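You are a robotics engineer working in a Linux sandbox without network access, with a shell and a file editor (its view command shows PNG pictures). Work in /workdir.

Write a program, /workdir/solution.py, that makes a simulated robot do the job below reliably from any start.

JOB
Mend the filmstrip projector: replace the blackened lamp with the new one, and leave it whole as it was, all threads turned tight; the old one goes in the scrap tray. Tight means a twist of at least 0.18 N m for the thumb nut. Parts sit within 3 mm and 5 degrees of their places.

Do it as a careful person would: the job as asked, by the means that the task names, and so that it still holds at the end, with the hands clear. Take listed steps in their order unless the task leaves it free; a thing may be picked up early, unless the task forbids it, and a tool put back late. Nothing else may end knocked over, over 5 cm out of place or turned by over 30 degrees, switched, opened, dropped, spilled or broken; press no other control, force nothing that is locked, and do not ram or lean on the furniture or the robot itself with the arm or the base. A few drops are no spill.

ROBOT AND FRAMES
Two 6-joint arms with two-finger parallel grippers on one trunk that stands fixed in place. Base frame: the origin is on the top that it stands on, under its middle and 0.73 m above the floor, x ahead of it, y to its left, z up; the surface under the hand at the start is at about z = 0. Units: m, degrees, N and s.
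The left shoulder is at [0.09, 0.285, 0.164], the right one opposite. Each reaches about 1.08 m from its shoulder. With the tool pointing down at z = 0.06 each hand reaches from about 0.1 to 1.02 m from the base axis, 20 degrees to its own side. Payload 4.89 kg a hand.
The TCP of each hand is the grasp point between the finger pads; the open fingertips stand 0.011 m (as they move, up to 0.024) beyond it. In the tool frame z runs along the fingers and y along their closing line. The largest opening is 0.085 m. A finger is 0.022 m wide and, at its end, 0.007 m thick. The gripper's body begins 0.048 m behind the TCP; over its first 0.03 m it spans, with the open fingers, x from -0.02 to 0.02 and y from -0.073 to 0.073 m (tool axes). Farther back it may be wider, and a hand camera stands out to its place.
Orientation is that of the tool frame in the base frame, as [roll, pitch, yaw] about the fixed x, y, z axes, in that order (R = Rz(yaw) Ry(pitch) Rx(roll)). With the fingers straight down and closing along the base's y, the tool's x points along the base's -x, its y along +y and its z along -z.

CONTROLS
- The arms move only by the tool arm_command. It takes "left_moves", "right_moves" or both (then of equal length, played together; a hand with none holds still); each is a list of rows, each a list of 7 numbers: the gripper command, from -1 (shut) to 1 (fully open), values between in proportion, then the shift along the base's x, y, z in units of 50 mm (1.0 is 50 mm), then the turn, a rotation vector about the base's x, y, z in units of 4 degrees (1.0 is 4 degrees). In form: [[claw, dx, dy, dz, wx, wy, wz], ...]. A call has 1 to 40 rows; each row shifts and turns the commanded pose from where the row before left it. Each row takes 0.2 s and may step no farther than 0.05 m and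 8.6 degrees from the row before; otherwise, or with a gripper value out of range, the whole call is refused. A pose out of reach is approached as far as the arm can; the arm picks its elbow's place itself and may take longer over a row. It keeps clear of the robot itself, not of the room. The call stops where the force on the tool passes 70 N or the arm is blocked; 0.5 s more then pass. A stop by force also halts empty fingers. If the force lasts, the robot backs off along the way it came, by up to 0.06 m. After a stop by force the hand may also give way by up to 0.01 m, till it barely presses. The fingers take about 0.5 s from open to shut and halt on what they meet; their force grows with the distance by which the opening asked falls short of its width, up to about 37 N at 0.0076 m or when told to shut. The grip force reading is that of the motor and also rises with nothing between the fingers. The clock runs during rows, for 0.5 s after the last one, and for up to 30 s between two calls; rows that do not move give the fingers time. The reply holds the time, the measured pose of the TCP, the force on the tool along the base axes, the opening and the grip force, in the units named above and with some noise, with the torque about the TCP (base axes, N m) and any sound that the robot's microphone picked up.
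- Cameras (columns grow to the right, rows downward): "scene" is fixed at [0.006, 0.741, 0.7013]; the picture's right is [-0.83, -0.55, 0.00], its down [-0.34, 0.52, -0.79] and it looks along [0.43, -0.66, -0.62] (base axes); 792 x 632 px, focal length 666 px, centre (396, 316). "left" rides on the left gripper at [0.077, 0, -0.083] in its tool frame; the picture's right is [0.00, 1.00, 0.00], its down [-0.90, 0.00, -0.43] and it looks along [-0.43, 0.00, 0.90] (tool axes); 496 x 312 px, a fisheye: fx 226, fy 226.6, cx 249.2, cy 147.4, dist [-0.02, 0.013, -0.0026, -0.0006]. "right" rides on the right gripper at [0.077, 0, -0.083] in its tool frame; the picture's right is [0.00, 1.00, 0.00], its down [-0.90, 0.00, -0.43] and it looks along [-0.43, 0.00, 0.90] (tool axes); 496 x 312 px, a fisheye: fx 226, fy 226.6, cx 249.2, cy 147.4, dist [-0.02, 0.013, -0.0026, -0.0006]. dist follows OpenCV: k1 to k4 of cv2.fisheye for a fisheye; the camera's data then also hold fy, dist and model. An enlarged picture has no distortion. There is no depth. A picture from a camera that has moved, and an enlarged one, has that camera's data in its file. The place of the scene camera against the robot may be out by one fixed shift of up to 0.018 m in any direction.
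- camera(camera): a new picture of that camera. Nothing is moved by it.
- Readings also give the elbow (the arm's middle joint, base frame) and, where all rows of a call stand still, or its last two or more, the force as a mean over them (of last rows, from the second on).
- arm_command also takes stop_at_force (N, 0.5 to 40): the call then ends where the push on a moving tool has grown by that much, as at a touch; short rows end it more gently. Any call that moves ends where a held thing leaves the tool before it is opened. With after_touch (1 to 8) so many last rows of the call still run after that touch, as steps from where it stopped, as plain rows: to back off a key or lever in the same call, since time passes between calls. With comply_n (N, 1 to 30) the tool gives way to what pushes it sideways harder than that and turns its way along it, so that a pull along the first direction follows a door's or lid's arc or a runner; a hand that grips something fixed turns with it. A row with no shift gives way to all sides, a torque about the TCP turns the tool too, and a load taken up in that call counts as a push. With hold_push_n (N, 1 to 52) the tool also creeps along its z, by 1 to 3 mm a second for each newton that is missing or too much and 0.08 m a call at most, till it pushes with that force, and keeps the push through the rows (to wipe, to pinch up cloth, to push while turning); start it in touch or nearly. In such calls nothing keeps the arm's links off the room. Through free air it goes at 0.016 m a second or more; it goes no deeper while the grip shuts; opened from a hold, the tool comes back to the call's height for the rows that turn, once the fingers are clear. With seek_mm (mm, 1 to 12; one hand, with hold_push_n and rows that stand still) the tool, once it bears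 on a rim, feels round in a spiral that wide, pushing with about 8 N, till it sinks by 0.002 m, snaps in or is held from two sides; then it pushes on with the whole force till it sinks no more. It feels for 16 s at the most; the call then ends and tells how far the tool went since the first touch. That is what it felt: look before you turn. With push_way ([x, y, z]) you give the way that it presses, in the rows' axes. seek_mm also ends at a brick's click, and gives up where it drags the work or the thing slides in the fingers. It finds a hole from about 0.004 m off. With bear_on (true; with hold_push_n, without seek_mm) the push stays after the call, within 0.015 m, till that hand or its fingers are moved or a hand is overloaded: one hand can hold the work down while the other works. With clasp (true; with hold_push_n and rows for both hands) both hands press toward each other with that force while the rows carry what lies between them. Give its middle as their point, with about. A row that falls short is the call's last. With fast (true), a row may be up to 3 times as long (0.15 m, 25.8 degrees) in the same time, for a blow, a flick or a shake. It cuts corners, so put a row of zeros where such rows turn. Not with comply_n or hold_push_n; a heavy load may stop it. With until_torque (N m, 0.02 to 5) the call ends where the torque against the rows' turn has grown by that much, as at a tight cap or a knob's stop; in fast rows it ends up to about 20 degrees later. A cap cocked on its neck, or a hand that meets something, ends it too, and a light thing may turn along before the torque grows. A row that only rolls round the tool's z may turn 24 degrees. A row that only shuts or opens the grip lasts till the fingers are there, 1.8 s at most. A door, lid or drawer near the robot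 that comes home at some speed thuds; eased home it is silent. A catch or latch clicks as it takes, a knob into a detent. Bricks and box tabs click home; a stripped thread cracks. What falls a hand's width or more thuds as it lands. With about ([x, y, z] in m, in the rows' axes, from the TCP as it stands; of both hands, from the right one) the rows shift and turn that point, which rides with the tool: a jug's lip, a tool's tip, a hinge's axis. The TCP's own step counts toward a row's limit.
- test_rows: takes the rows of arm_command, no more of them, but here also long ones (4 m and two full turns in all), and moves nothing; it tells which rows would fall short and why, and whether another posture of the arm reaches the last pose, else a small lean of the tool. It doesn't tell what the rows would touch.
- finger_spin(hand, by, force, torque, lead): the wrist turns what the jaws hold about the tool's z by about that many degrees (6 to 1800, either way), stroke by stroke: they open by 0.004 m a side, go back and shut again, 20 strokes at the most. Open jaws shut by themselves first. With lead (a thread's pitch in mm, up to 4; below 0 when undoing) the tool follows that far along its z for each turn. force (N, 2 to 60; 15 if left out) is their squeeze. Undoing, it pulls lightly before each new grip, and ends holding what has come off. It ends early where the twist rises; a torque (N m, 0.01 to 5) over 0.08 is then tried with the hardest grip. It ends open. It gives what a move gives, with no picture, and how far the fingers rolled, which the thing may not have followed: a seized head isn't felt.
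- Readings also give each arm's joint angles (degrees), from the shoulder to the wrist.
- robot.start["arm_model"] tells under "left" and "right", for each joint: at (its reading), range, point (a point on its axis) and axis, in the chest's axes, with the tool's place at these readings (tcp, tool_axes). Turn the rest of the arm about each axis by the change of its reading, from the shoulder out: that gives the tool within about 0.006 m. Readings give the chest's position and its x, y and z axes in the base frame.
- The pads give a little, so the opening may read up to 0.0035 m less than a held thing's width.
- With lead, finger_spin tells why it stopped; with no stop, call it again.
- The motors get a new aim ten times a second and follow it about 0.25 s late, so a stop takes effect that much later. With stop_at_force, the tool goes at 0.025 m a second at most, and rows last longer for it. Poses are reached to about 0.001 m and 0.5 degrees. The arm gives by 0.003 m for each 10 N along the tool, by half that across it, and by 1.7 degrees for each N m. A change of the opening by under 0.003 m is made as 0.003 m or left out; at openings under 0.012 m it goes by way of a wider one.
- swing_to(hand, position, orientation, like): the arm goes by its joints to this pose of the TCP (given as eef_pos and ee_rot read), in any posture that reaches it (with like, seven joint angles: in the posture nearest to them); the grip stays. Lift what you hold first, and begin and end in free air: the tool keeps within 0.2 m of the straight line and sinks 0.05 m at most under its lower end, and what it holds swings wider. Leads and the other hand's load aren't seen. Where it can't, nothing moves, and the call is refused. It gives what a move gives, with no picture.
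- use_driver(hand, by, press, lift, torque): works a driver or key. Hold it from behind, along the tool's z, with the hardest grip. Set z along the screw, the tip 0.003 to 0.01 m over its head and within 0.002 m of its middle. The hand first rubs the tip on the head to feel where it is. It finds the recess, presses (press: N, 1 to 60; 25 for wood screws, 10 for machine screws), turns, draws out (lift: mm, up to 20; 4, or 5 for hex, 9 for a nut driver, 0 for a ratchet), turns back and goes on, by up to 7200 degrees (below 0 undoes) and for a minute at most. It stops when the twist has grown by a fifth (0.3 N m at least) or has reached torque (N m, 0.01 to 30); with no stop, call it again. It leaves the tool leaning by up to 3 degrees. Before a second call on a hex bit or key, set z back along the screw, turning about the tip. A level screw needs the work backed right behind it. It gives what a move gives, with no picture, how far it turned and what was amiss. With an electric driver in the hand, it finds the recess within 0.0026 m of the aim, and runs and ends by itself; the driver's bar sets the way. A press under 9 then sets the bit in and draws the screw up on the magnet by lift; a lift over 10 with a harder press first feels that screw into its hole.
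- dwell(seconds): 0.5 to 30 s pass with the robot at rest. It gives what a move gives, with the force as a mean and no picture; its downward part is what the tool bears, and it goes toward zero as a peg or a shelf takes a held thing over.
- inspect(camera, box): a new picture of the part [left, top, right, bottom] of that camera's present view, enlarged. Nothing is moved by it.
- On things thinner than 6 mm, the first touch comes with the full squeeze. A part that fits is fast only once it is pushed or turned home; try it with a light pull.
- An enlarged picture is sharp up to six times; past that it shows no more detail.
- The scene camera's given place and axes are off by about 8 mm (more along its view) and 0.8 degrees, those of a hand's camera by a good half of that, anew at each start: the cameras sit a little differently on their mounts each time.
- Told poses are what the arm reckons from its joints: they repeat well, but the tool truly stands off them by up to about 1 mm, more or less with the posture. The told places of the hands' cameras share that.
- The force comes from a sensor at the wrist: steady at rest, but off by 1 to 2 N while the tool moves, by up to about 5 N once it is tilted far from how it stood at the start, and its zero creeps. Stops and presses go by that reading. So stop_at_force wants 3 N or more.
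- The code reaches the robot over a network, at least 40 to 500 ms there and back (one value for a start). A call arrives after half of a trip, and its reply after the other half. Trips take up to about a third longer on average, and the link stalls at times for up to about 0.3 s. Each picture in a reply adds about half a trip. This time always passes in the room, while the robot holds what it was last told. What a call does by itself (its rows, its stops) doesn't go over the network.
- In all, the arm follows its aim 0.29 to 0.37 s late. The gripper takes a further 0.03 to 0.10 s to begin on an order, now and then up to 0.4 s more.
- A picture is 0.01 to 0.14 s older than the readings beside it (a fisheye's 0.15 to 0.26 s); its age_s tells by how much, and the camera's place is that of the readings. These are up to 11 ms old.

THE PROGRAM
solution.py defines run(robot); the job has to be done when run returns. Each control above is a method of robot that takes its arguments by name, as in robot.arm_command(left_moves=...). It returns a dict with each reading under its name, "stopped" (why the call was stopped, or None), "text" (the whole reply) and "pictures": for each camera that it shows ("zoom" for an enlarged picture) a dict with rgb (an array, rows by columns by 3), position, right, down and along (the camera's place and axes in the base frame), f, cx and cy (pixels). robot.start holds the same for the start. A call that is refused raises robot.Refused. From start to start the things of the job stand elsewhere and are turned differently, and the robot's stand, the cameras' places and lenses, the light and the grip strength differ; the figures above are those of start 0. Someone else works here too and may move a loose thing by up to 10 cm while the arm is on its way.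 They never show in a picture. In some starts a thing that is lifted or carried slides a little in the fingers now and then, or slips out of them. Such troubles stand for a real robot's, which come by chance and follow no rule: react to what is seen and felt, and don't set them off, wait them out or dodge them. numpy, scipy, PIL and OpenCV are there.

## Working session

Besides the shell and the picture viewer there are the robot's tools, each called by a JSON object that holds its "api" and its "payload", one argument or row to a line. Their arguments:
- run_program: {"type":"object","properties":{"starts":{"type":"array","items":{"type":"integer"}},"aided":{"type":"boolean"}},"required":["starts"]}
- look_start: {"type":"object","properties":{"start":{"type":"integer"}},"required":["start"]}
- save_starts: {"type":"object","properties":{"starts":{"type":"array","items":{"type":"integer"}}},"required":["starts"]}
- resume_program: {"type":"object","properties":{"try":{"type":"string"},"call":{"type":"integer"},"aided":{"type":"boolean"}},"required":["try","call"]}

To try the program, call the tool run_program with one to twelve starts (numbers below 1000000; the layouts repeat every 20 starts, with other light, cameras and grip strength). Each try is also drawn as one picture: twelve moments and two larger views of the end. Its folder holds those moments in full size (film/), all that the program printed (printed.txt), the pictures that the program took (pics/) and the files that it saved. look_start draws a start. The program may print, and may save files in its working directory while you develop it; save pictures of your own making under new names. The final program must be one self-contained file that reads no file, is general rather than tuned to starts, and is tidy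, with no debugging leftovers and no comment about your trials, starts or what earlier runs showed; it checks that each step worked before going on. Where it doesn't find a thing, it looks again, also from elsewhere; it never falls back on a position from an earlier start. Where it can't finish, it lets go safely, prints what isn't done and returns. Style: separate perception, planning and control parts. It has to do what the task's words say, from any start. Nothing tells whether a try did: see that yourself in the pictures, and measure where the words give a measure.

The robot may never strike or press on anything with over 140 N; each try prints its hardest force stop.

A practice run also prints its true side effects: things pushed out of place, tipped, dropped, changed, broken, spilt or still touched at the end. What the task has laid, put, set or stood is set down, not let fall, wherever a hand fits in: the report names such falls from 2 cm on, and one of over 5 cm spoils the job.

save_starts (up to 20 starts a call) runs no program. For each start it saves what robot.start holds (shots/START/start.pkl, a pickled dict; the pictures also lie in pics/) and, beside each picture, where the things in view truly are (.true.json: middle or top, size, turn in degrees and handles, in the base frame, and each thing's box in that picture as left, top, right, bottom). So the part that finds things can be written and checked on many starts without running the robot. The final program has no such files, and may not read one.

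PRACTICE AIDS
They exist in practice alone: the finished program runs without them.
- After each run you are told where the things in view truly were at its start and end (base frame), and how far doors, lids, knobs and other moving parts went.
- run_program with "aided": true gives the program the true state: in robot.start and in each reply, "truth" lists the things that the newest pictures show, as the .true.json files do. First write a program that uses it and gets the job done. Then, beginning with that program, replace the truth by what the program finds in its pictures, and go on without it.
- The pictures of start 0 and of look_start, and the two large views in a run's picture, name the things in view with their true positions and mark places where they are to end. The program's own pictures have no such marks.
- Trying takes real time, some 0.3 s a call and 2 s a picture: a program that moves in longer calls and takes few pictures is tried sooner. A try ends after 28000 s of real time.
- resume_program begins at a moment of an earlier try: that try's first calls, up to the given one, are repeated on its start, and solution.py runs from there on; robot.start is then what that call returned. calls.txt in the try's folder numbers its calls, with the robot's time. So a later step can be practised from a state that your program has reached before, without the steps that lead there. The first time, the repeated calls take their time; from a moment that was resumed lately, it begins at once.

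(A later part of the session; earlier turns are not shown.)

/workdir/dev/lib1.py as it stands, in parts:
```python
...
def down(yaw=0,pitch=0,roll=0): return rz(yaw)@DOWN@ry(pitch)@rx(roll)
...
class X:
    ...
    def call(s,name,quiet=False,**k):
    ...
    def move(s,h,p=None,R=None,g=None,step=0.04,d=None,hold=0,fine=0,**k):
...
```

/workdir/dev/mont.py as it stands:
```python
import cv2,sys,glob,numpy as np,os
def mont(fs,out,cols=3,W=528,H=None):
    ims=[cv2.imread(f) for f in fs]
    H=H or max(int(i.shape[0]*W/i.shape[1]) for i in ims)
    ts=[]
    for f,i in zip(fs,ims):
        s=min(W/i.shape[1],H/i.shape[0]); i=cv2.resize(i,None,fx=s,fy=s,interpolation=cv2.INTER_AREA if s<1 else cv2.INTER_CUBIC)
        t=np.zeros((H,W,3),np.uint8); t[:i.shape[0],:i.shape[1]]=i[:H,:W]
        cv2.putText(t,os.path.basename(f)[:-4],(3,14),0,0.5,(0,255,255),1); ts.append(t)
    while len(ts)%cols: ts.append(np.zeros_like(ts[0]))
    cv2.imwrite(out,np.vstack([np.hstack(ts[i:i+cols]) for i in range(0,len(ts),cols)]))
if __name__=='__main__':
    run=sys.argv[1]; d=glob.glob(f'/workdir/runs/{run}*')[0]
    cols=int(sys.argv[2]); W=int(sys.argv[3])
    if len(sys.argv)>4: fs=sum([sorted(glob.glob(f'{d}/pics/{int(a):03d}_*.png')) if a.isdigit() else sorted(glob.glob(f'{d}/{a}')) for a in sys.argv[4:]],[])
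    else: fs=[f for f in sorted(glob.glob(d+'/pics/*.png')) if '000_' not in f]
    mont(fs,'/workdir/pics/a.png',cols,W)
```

View /workdir/pics/a.png

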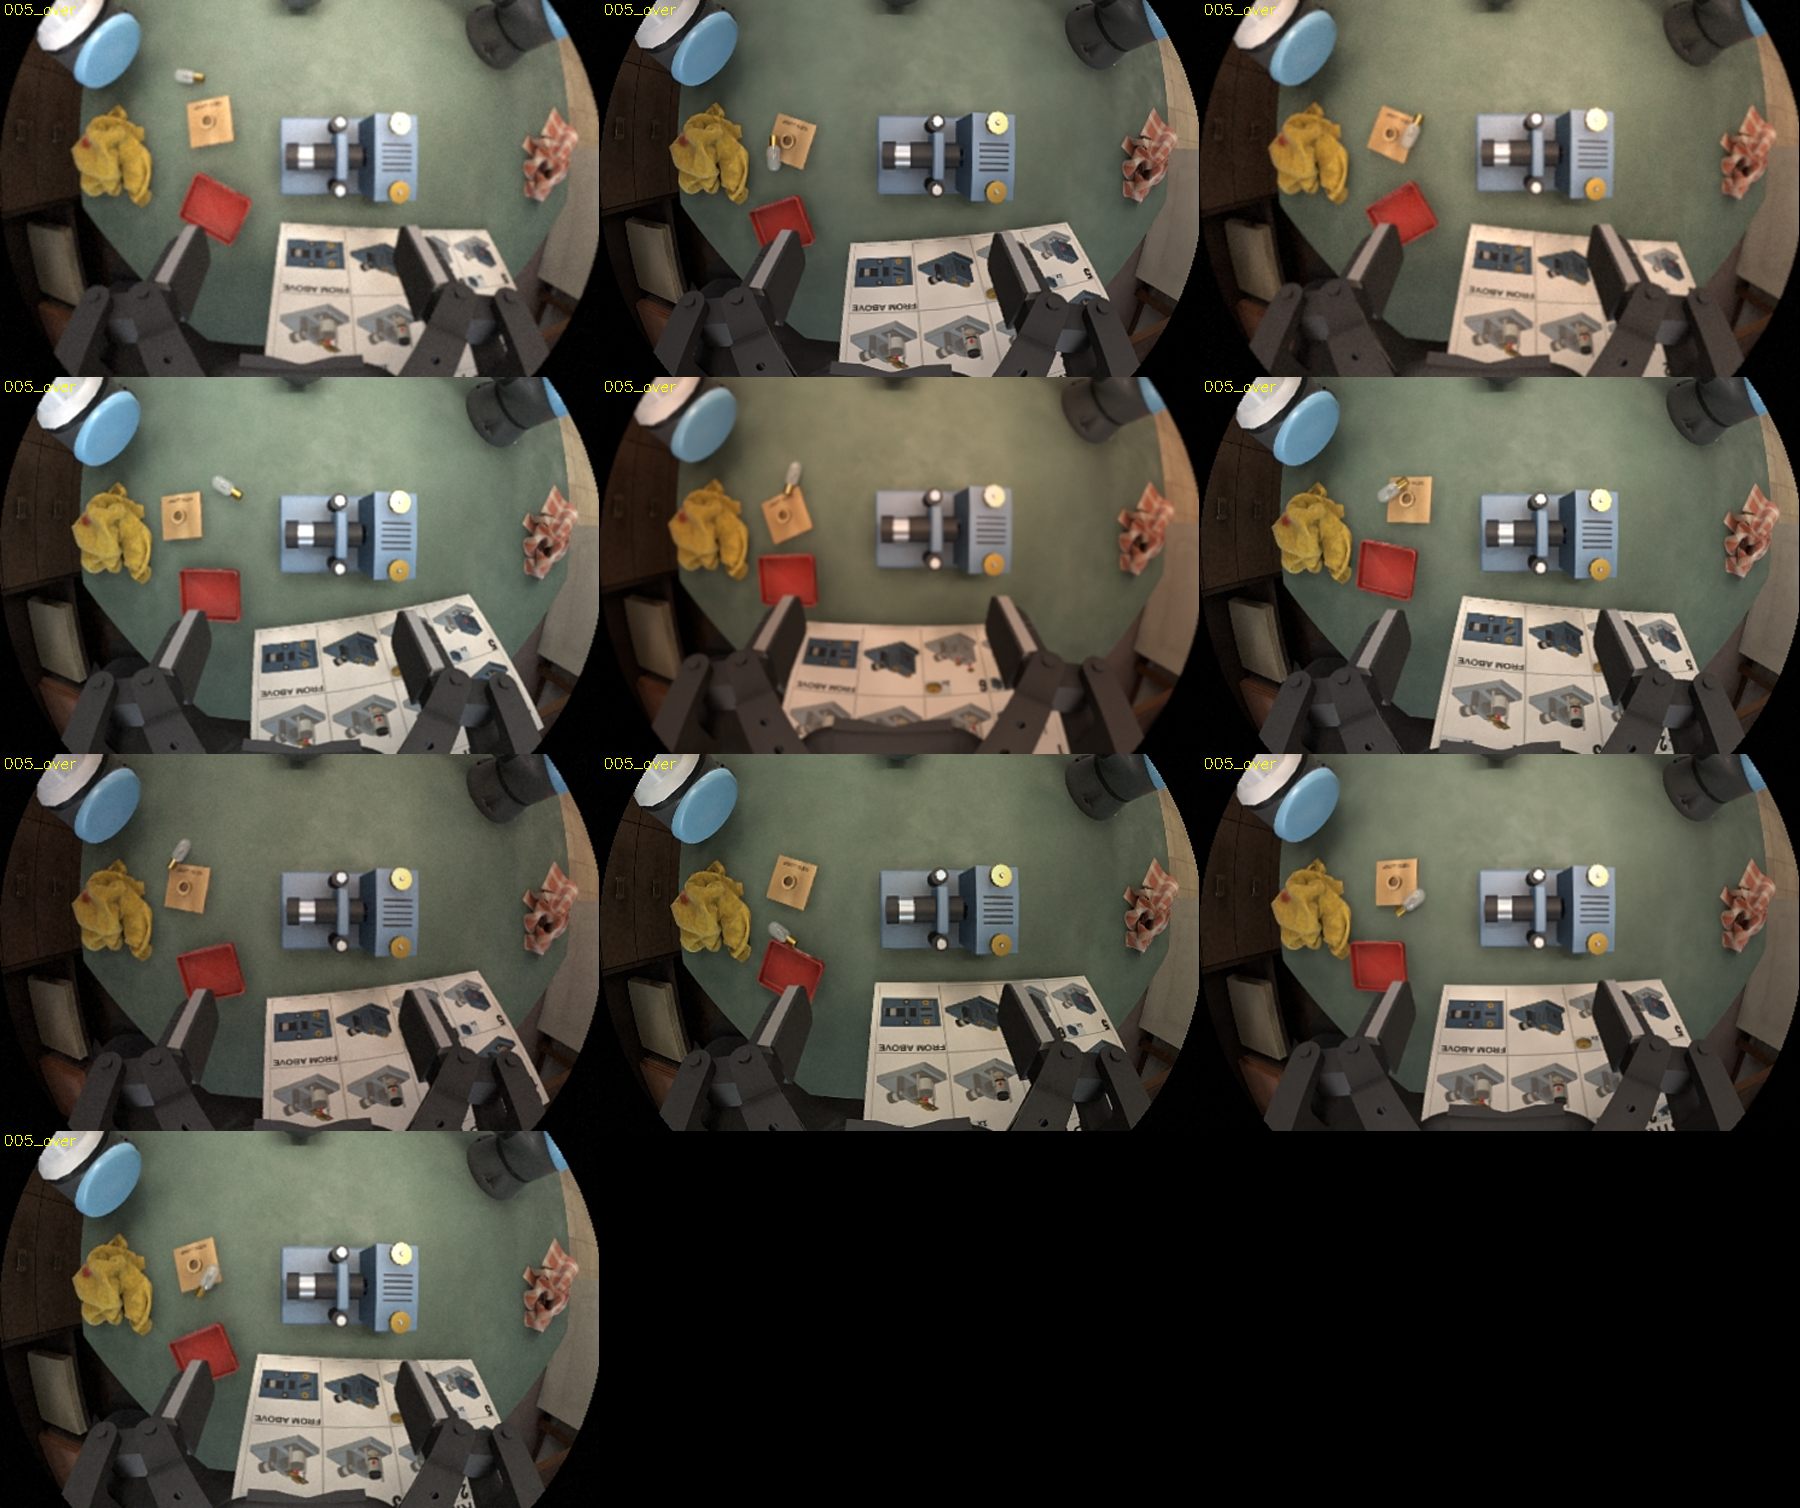

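View /workdir/pics/b.png

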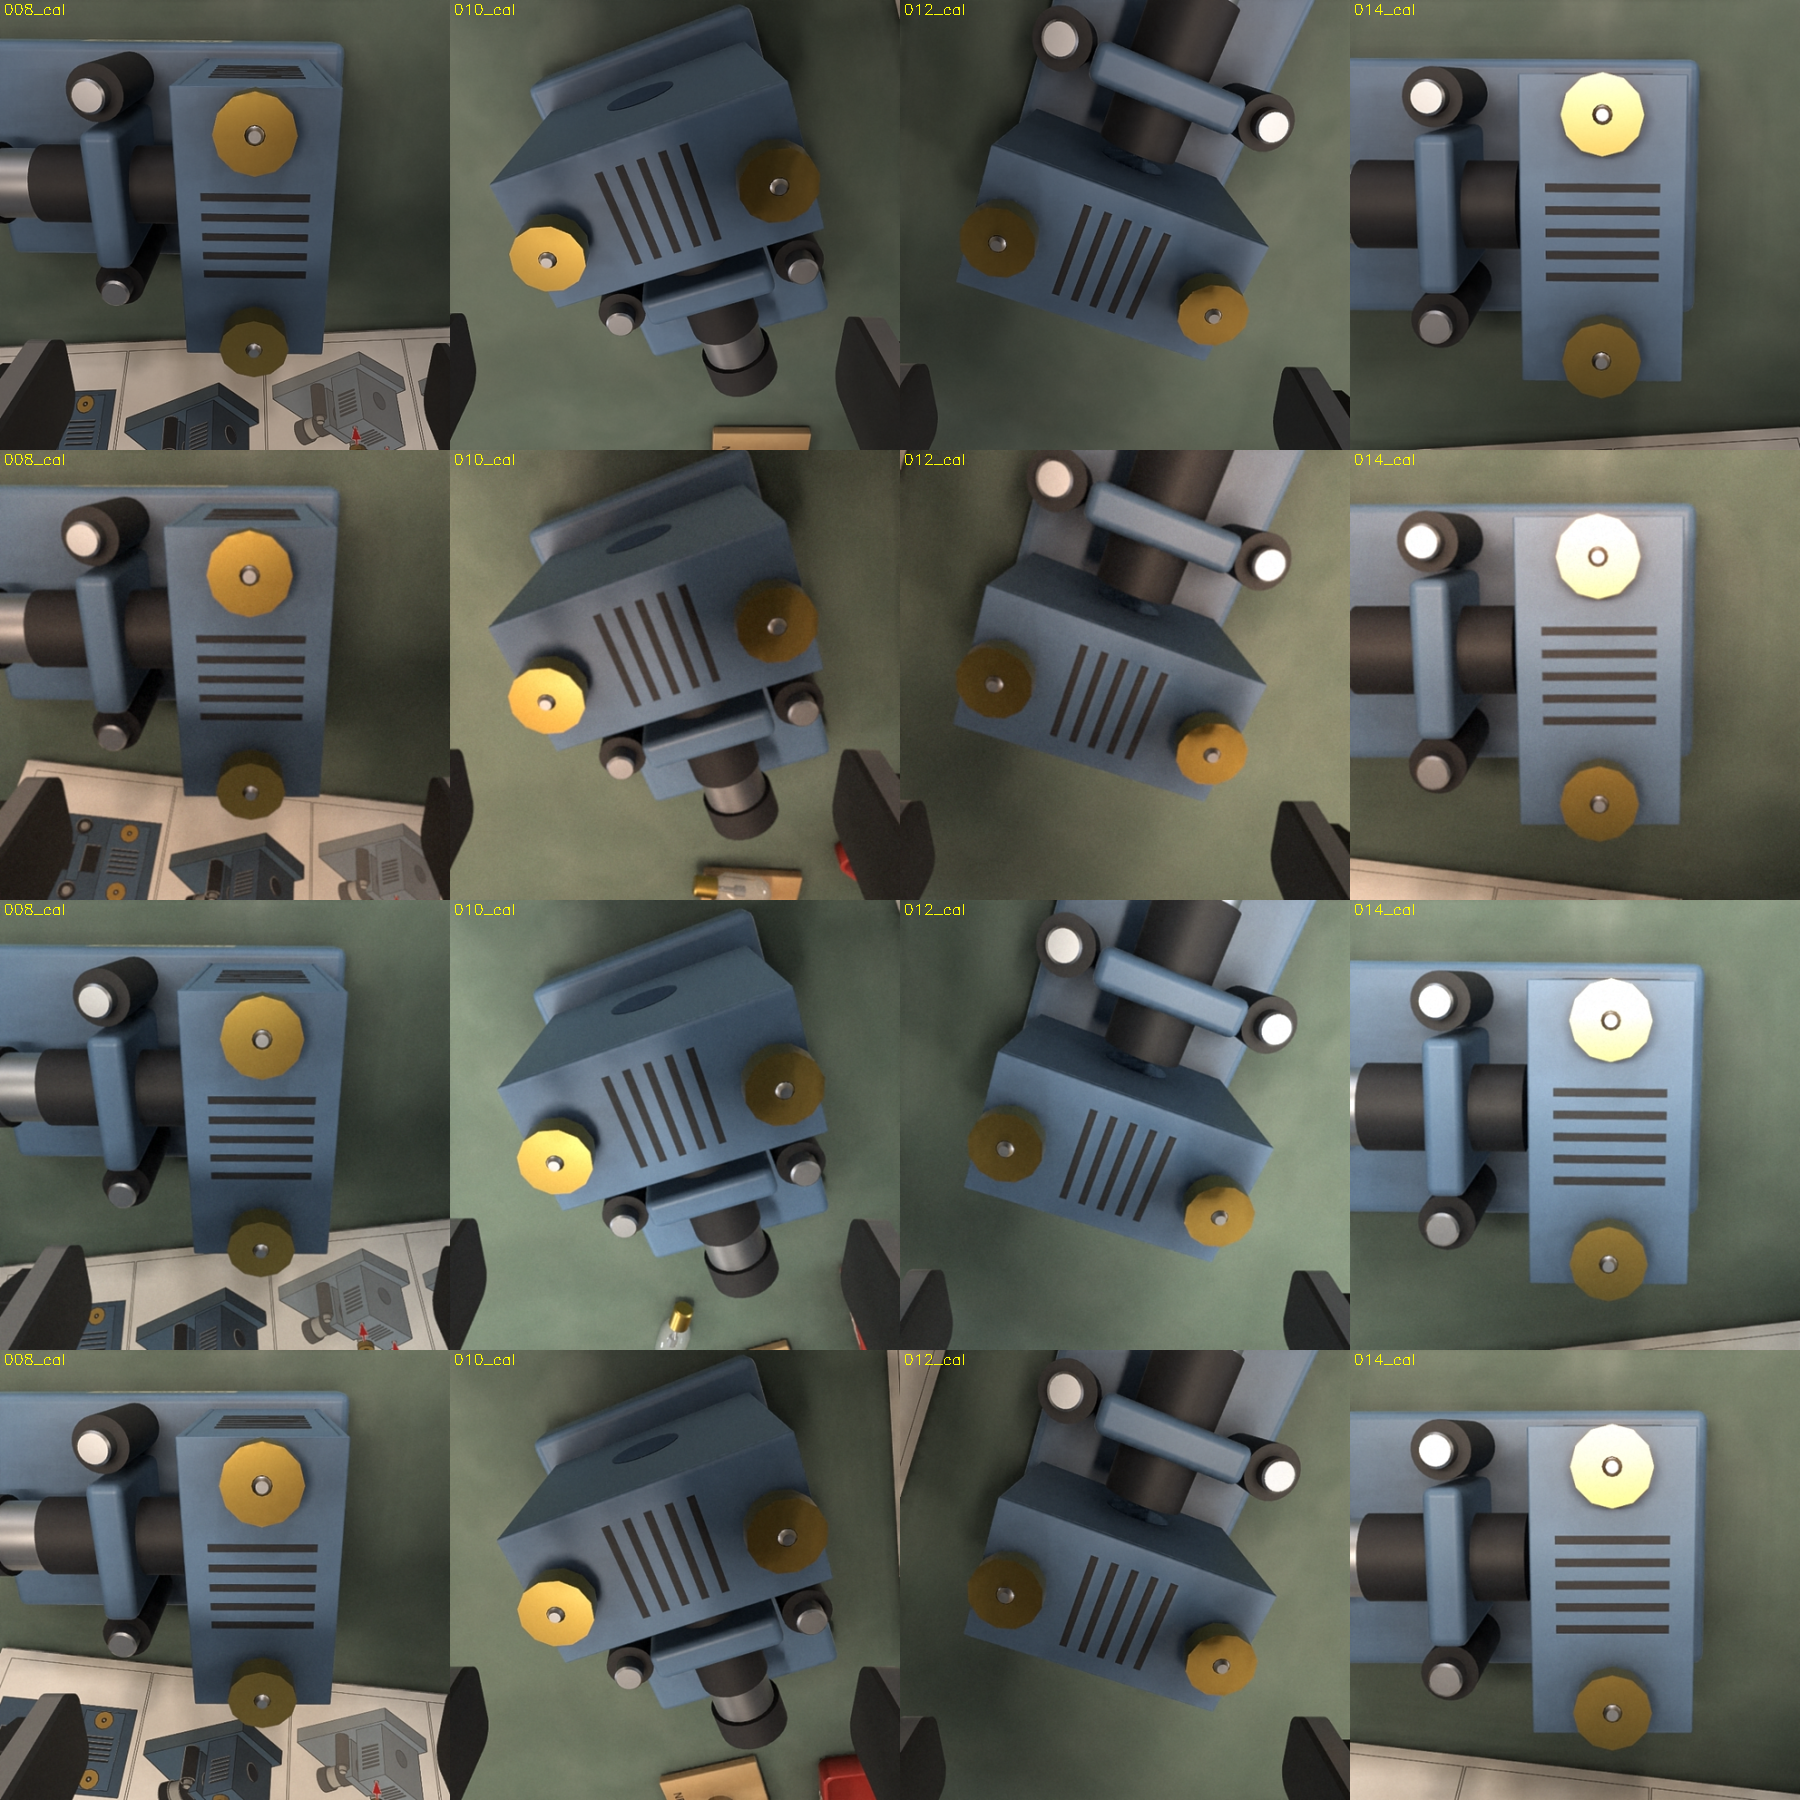

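```bash
cd /workdir && python3 -c "
import sys; sys.path.insert(0,'dev')
from mont import mont
import glob
fs=[f for r in ('005','006') for f in sorted(glob.glob('runs/%s_start2/*_*.png'%r))]
mont(fs,'pics/a.png',6,330,330)
fs=[f for r in ('010','011','012') for f in sorted(glob.glob('runs/%s_start2/*_*.png'%r))]
mont(fs,'pics/b.png',6,330,330)
"
```

```text
(no output)
```

View /workdir/pics/a.png

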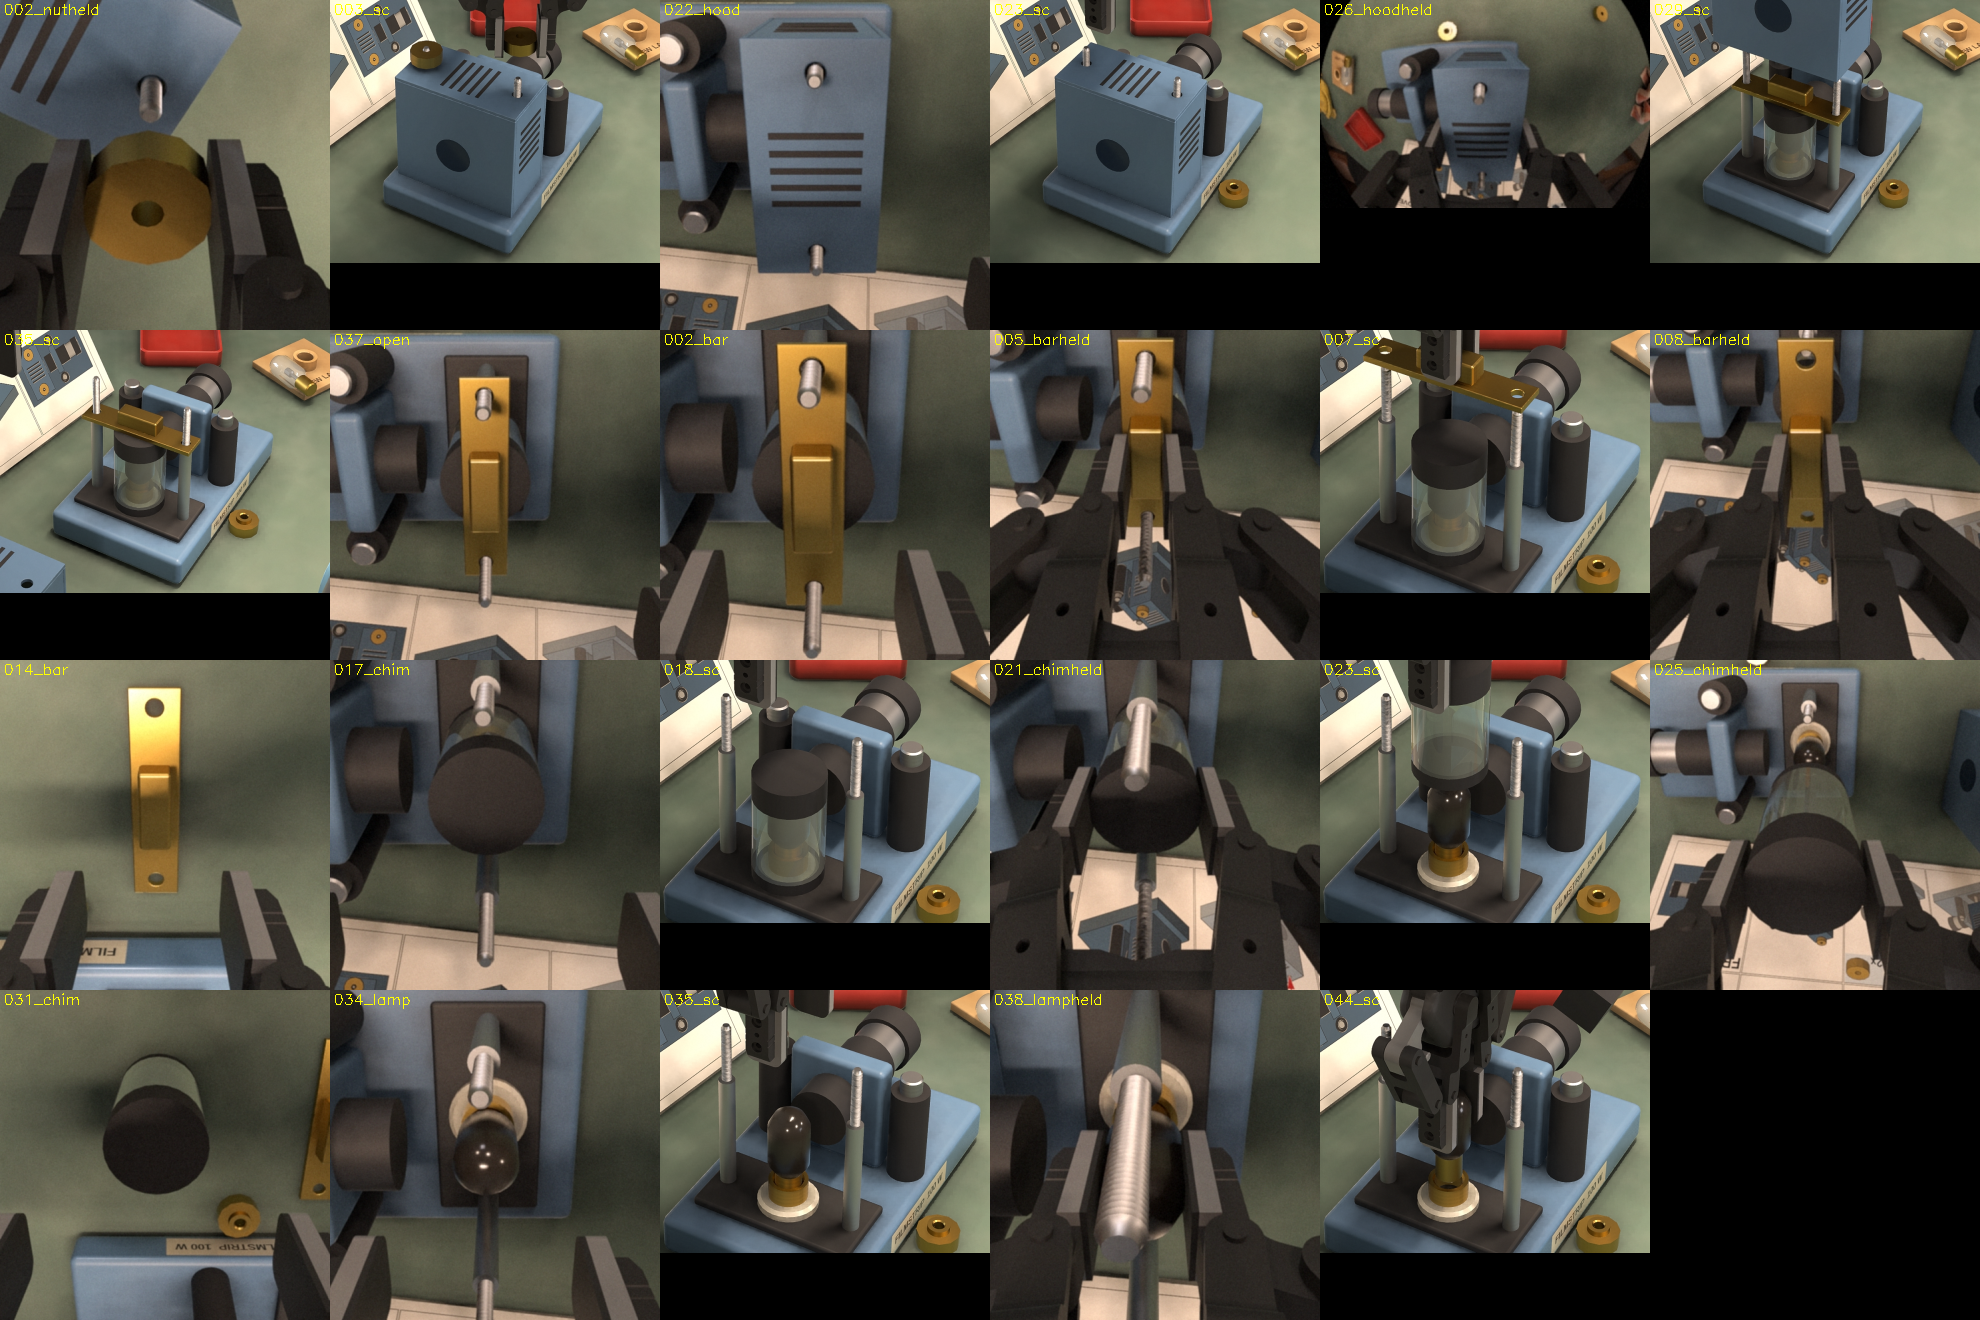

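View /workdir/pics/b.png

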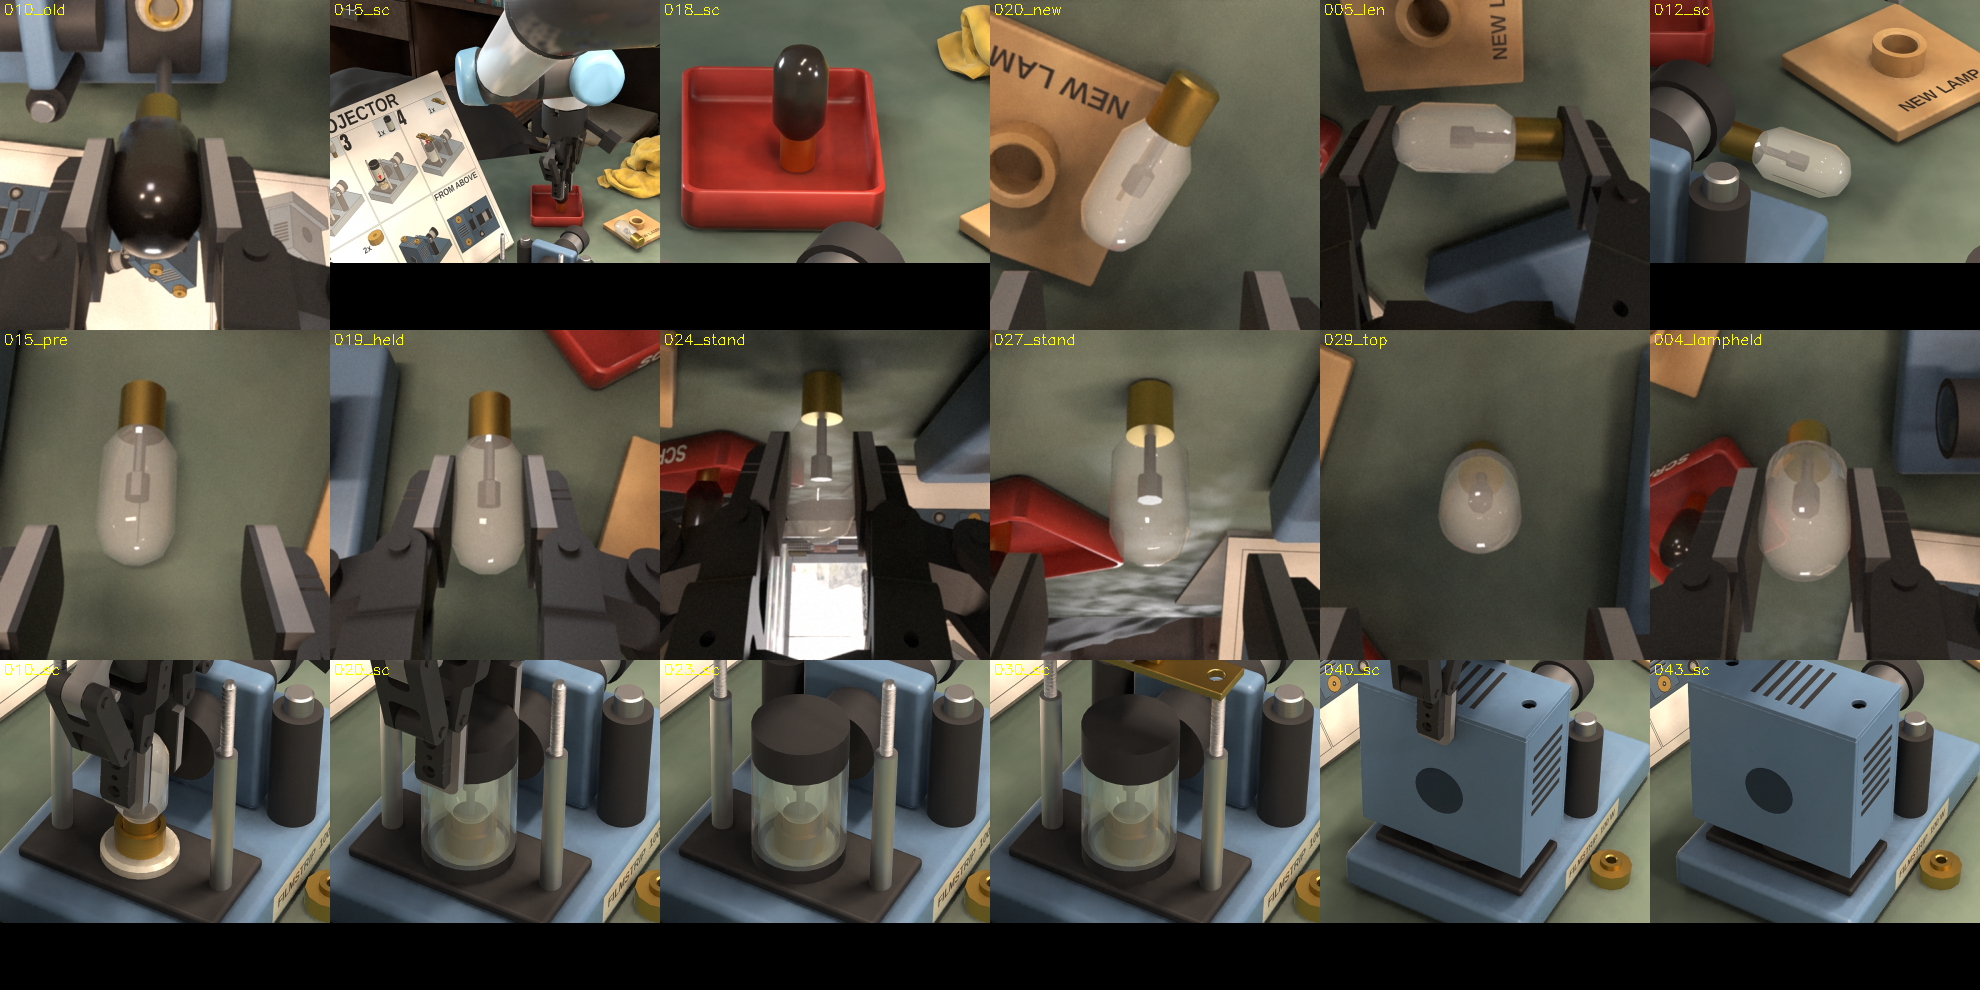

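```bash
cd /workdir && head -30 runs/005_start2/calls.txt | cut -c1-200; head -c 1500 runs/005_start2/printed.txt; tail -c 1500 runs/004_start2/printed.txt
```

```text
1 1.9 s arm_command
2 2.1 s camera
3 2.2 s inspect
4 3.8 s arm_command
5 3.9 s camera
6 4.1 s inspect
7 6.3 s arm_command
8 6.4 s inspect
9 43.7 s finger_spin
10 43.8 s inspect
11 109.8 s finger_spin
12 109.9 s inspect
13 171.7 s finger_spin
14 171.8 s inspect
15 203.7 s finger_spin
16 203.8 s inspect
17 205.2 s arm_command
18 205.3 s inspect
19 205.5 s inspect
20 209.4 s arm_command
21 210.9 s arm_command
22 211.9 s arm_command
23 213.0 s arm_command
24 214.4 s arm_command
25 216.3 s arm_command
26 217.8 s arm_command
27 284.3 s finger_spin
28 361.7 s finger_spin
29 433.4 s finger_spin
30 456.3 s finger_spin
1 arm_command t 205.2 left [0.2876, 0.1199, 0.1994] [179.7, 0.0, -60.5] F [-0.4, -0.2, -0.2] T [0.04, -0.06, 0.0] w 0.027 35.5 pics []
     None ["left joints allow a turn about the tool's z of: [320.0, -20.0]"]
4 arm_command t 209.4 left [0.2003, 0.2504, 0.1993] [180.0, 0.1, -179.9] F [-0.1, -0.8, -0.7] T [0.11, -0.02, 0.0] w 0.027 35.6 pics []
     None ["left joints allow a turn about the tool's z of: [180.0, -160.0]"]
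5 arm_command t 210.9 left [0.2, 0.2499, 0.098] [180.0, 0.2, -179.8] F [0.1, -0.4, 0.4] T [0.07, 0.0, 0.02] w 0.027 35.8 pics []
     None ["left hand out of reach, approached as far as the arm can: row 4 (row 4: the arm would meet the robot's body; short by 0.03 m and 0.0 degrees)", "left joints allow a turn about the tool's z of: [10.0, -160.0]"]
6 arm_command t 211.9 left [0.2, 0.2499, 0.098] [180.0, 0.1, -179.8] F [0.1, -0.6, 0.5] T [0.09, 0.02, 0.02] w 0.027 35.5 pics []
     None ["left hand out of reach, approached as far as the arm can: row 1 (row 1: the arm would meet the robot's body; short by 0.003 m and 0.0 degrees)", "left joints allow a turn about the tool's z of: [10.0, -160.0]"]
7 arm_command t 213.0 left [0.2, 0.2499, 0.098] [180.0, 0.1, -179.8] F [0.0, -0.4, 0.7] T [0.07, 0.0, 0.02] w 0.0456 0.1 pics []
     None ["left joints allow a turn about the tool's z of: [10.0, -160.0]"]
8 arm_command t 214.4 left [0.2, 0.2498, 0.1995] [180.0, 0.2, -179.8] F [-0.4, 0.3, -0.2] T [-0.04, -0.04, 0.0] w 0.0456 0.1 pics []
     None ["left joints allow a1 finger_spin t 171.7 left [0.2878, 0.1197, 0.163] [-179.8, 0.0, -60.6] F [0.2, 0.1, 0.0] T [-0.03, 0.03, 0.0] w 0.0403 0.1 pics []
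     None ['fingers rolled: -720.0', 'strokes: 5']
   T [0.288, 0.12, 0.146] 28.0 0 [0.139, 0.153]
   T [0.372, 0.12, 0.141] -90.0 0 [0.134, 0.148]
3 finger_spin t 203.7 left [0.2877, 0.1197, 0.1695] [179.7, 0.0, -60.5] F [-0.6, -0.5, -0.6] T [0.06, -0.09, 0.0] w 0.027 35.6 pics []
     it has come off its thread and is still held ['fingers rolled: -360.0', 'strokes: 3', 'stopped: it has come off its thread and is still held']
   T [0.288, 0.12, 0.153] 29.0 0 [0.146, 0.16]
   T [0.371, 0.12, 0.141] -90.0 0 [0.134, 0.148]
```

```bash
cd /workdir && cat > dev/e10.py <<'EOF'
def nuts(x):
    r=x.call('inspect',quiet=True,camera='scene',box=[320,320,540,550])
    for t in r['truth']:
        if t['name'] in('thumb nut',) and t['centre'][0]<0.33: print('   T',t['centre'],t['yaw'],t['tilt'],t['foot_top_z'])
def run(robot):
    x=X(robot); h='left'; x.grip[h]=-1
    x.move(h,[0.289,0.121,0.18],down(120),hold=1)
    x.move(h,[0.289,0.121,0.16],stop_at_force=4,step=0.002)
    nuts(x)
    x.call('arm_command',left_moves=[[-1,0,0,0,0,0,0]]*10,hold_push_n=8,seek_mm=3)
    nuts(x)
    for i in range(5):
        r=x.call('finger_spin',hand=h,by=1800,force=30,lead=1.0,torque=0.25)
        nuts(x)
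        if r['stopped']: break
EOF
cat dev/lib1.py dev/e10.py > solution.py
```

```text
(no output)
```

{"api": "resume_program", "payload": {
  "try": "005_start2",
  "call": 17,
  "aided": true
}}

```text
start 2: the program ran to its end; ended at 365 s after 11 calls; force stops 0; side effects: none; picture: runs/013_start2/film.png
truly, at the start (base frame, m): filmstrip projector middle [0.33, 0.065, 0.075], turned -90.0 degrees; lamp hood middle [0.33, 0.12, 0.082], turned -90.0 degrees; new lamp middle [0.292, -0.143, 0.023], turned 153.0 degrees; thumb nut middle [0.288, 0.12, 0.141], turned -90.0 degrees; thumb nut middle [0.372, 0.12, 0.141], turned -90.0 degrees; scrap tray top [0.44, -0.173, 0.004], turned -61.0 degrees; projector leaflet middle [0.576, 0.149, 0.133], turned -98.0 degrees; scrap tray middle [0.44, -0.173, 0.011], turned -61.0 degrees; lamp holder middle [0.294, -0.185, 0.011], turned -113.0 degrees
truly, at the end (base frame, m): filmstrip projector middle [0.329, 0.065, 0.075], turned -90.0 degrees; lamp hood middle [0.329, 0.12, 0.082], turned -90.0 degrees; new lamp middle [0.292, -0.143, 0.023], turned 153.0 degrees; thumb nut middle [0.287, 0.12, 0.141], turned -19.0 degrees; thumb nut middle [0.371, 0.121, 0.141], turned -90.0 degrees; scrap tray top [0.44, -0.173, 0.004], turned -61.0 degrees; projector leaflet middle [0.576, 0.149, 0.133], turned -98.0 degrees; scrap tray middle [0.44, -0.173, 0.011], turned -61.0 degrees; lamp holder middle [0.294, -0.185, 0.011], turned -113.0 degrees
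1 arm_co 206.3 l [0.2896, 0.1208, 0.18] [179.7, 0.0, -60.0] F [-0.1, -0.4, -0.3] T [0.05, 0.0, 0.01] w 0.027 35.7
2 arm_co 208.3 l [0.2881, 0.1204, 0.1723] [179.7, 0.0, -60.0] F [-0.3, 0.4, 0.7] T [-0.03, 0.04, 0.01] w 0.027 35.5 stopped in row 7 (left hand): the force on the tool changed by as much as was asked; the commanded pose now lies on the row's line, as far along as the tool got
   T [0.288, 0.12, 0.156] 29.0 0 [0.149, 0.163]
4 arm_co 211.6 l [0.287, 0.1203, 0.164] [-179.9, 0.0, -60.0] F [-0.5, -0.8, 1.3] T [0.06, -0.07, 0.0] w 0.027 35.8 the left tool went since the first touch: [-0.0012, -0.0002, -0.0086] stopped in row 10 (left hand): it sank and bears again, or is held from two sides; the commanded pose is now the measured one
   T [0.287, 0.12, 0.147] 29.0 0 [0.14, 0.154]
6 finger 277.1 l [0.2874, 0.12, 0.1609] [179.6, 0.8, -0.1] F [-0.2, -0.4, 0.5] T [0.06, -0.05, 0.0] w 0.0403 0.1 fingers rolled: 1200.0 strokes: 7
   T [0.287, 0.12, 0.144] -91.0 0 [0.137, 0.151]
8 finger 341.1 l [0.2865, 0.1195, 0.1585] [-179.4, 0.9, -0.3] F [-0.5, -0.3, 0.0] T [0.06, -0.08, 0.0] w 0.0403 0.0 fingers rolled: 900.0 strokes: 6
   T [0.287, 0.12, 0.141] 87.0 0 [0.134, 0.148]
10 finger 364.8 l [0.2867, 0.1192, 0.1583] [-179.6, 0.0, 69.2] F [0.2, -0.1, 0.2] T [0.03, 0.02, 0.01] w 0.0403 0.1 fingers rolled: 81.0 strokes: 3 stopped: the twist at the wrist rose to the torque asked for
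   T [0.287, 0.12, 0.141] -19.0 0 [0.134, 0.148]
```

```bash
cd /workdir && ls runs src
python3 - <<'EOF'
import pickle,glob,numpy as np
for f in ['runs/009_start1/005_over.pkl','runs/009_start1/006_overz.pkl','runs/009_start1/008_cal.pkl']:
    p,l=pickle.load(open(f,'rb'))
    print(f,{k:(v.shape if hasattr(v,'shape') and k=='rgb' else v) for k,v in p.items()})
    print({k:v for k,v in l.items() if k.startswith('left_e')})
print([k for k in l])
for t in l['truth']: print(t)
s=pickle.load(open('shots/1/start.pkl','rb'))
print([k for k in s])
print({k:v for k,v in s['pictures']['left'].items() if k!='rgb'}, s['left_eef_pos'],s['left_ee_rot'])
EOF
```

```text
runs:
002_start2
003_start2
004_start2
005_start2
006_start2
007_start2
008_start0
009_start0
009_start1
009_start2
009_start3
009_start4
009_start5
009_start6
009_start7
009_start8
009_start9
010_start2
011_start2
012_start2
013_start2

src:
runs/009_start1/005_over.pkl {'position': array([3.268e-01, 4.000e-04, 4.642e-01]), 'right': array([3.7e-03, 1.0e+00, 4.0e-04]), 'down': array([ 0.9955, -0.0037,  0.0942]), 'along': array([ 0.0942,  0.    , -0.9955]), 'f': 226.0, 'cx': 249.2, 'cy': 147.4, 'fy': 226.6, 'dist': array([-0.02  ,  0.013 , -0.0026, -0.0006]), 'model': 'fisheye', 'age_s': 0.228, 'rgb': (312, 496, 3)}
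{'left_eef_pos': [0.3705, 0.0001, 0.3596], 'left_ee_rot': [179.8, -20.0, 179.8], 'left_elbow': [0.1181, 0.3731, 0.583]}
runs/009_start1/006_overz.pkl {'position': array([0.3267, 0.0005, 0.4643]), 'right': array([ 3.3e-03,  1.0e+00, -7.0e-04]), 'down': array([ 0.9955, -0.0033,  0.094 ]), 'along': array([ 0.094 , -0.0011, -0.9955]), 'f': 254.5, 'cx': 245.8, 'cy': 318.9, 'age_s': 0.221, 'rgb': (496, 496, 3)}
{'left_eef_pos': [0.3705, 0.0001, 0.3596], 'left_ee_rot': [179.8, -20.0, 179.8], 'left_elbow': [0.1181, 0.3731, 0.583]}
runs/009_start1/008_cal.pkl {'position': array([0.2537, 0.121 , 0.3039]), 'right': array([-0.0011,  1.    , -0.0073]), 'down': array([0.9038, 0.0041, 0.4279]), 'along': array([ 0.4279, -0.0061, -0.9038]), 'f': 535.0, 'cx': 285.2, 'cy': 264.5, 'age_s': 0.242, 'rgb': (496, 496, 3)}
{'left_eef_pos': [0.3303, 0.1203, 0.2203], 'left_ee_rot': [-179.6, -0.1, -179.9], 'left_elbow': [-0.0261, 0.4591, 0.5781]}
['stopped', 'text', 'time', 'left_eef_pos', 'left_ee_rot', 'left_contact_force', 'left_torque', 'left_grip_width', 'left_finger_force', 'left_joint angles', 'left_elbow', 'right_eef_pos', 'right_ee_rot', 'right_contact_force', 'right_torque', 'right_grip_width', 'right_finger_force', 'right_joint angles', 'right_elbow', 'chest position', 'chest axes', 'head pan, tilt', 'truth', 'arm_model', "right joints allow a turn about the tool's z of", "left joints allow a turn about the tool's z of", 'taken', '1.13 times; it has an f, cx and cy of its own', '2.37 times; it has an f, cx and cy of its own']
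{'name': 'filmstrip projector', 'centre': [0.33, 0.065, 0.075], 'size': [0.2, 0.125, 0.15], 'yaw': -90.0, 'tilt': 0, 'foot_top_z': [0.0, 0.15]}
{'name': 'lamp hood', 'centre': [0.33, 0.12, 0.082], 'size': [0.058, 0.11, 0.104], 'yaw': -90.0, 'tilt': 0, 'foot_top_z': [0.03, 0.134]}
{'name': 'new lamp', 'centre': [0.325, -0.218, 0.023], 'size': [0.025, 0.025, 0.062], 'yaw': 70.0, 'tilt': 90, 'foot_top_z': [0.01, 0.035]}
{'name': 'thumb nut', 'centre': [0.288, 0.12, 0.141], 'size': [0.027, 0.027, 0.014], 'yaw': -90.0, 'tilt': 0, 'foot_top_z': [0.134, 0.148]}
{'name': 'thumb nut', 'centre': [0.372, 0.12, 0.141], 'size': [0.027, 0.027, 0.014], 'yaw': -90.0, 'tilt': 0, 'foot_top_z': [0.134, 0.148]}
{'name': 'scrap tray', 'top': [0.458, -0.215, 0.004], 'size': [0.1, 0.08], 'yaw': -72.0}
{'name': 'projector leaflet', 'centre': [0.567, 0.131, 0.133], 'size': [0.42, 0.193, 0.265], 'yaw': -86.0, 'tilt': 0, 'foot_top_z': [0.0, 0.265]}
{'name': 'lamp holder', 'centre': [0.304, -0.192, 0.011], 'size': [0.08, 0.08, 0.022], 'yaw': -110.0, 'tilt': 0, 'foot_top_z': [0.0, 0.022]}
{'name': 'scrap tray', 'centre': [0.458, -0.215, 0.011], 'size': [0.11, 0.09, 0.022], 'yaw': -72.0, 'tilt': 0, 'foot_top_z': [0.0, 0.022]}
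{'name': 'yellow shirt', 'centre': [0.317, -0.379, 0.024], 'corners': [[0.416, -0.302, 0.002], [0.27, -0.305, 0.003], [0.248, -0.424, 0.013], [0.376, -0.476, 0.002]], 'top_z': 0.088, 'own_corners': [[0.221, -0.366, 0.005], [0.403, -0.291, 0.003], [0.36, -0.355, 0.008], [0.323, -0.434, 0.003]], 'lies_open': 0.2, 'neck': [0.293, -0.313, 0.001]}
['stopped', 'text', 'time', 'left_eef_pos', 'left_ee_rot', 'left_contact_force', 'left_torque', 'left_grip_width', 'left_finger_force', 'left_joint angles', 'left_elbow', 'right_eef_pos', 'right_ee_rot', 'right_contact_force', 'right_torque', 'right_grip_width', 'right_finger_force', 'right_joint angles', 'right_elbow', 'chest position', 'chest axes', 'head pan, tilt', 'pictures', 'arm_model']
{'position': array([0.5278, 0.4009, 0.4191]), 'right': array([ 0.0012,  1.    , -0.0012]), 'down': array([ 9.027e-01, -6.000e-04,  4.302e-01]), 'along': array([ 0.4302, -0.0016, -0.9027]), 'f': 226.0, 'cx': 249.2, 'cy': 147.4, 'fy': 226.6, 'dist': array([-0.02  ,  0.013 , -0.0026, -0.0006]), 'model': 'fisheye', 'age_s': 0.227} [0.6046, 0.4007, 0.3356] [-180.0, 0.0, 180.0]
```

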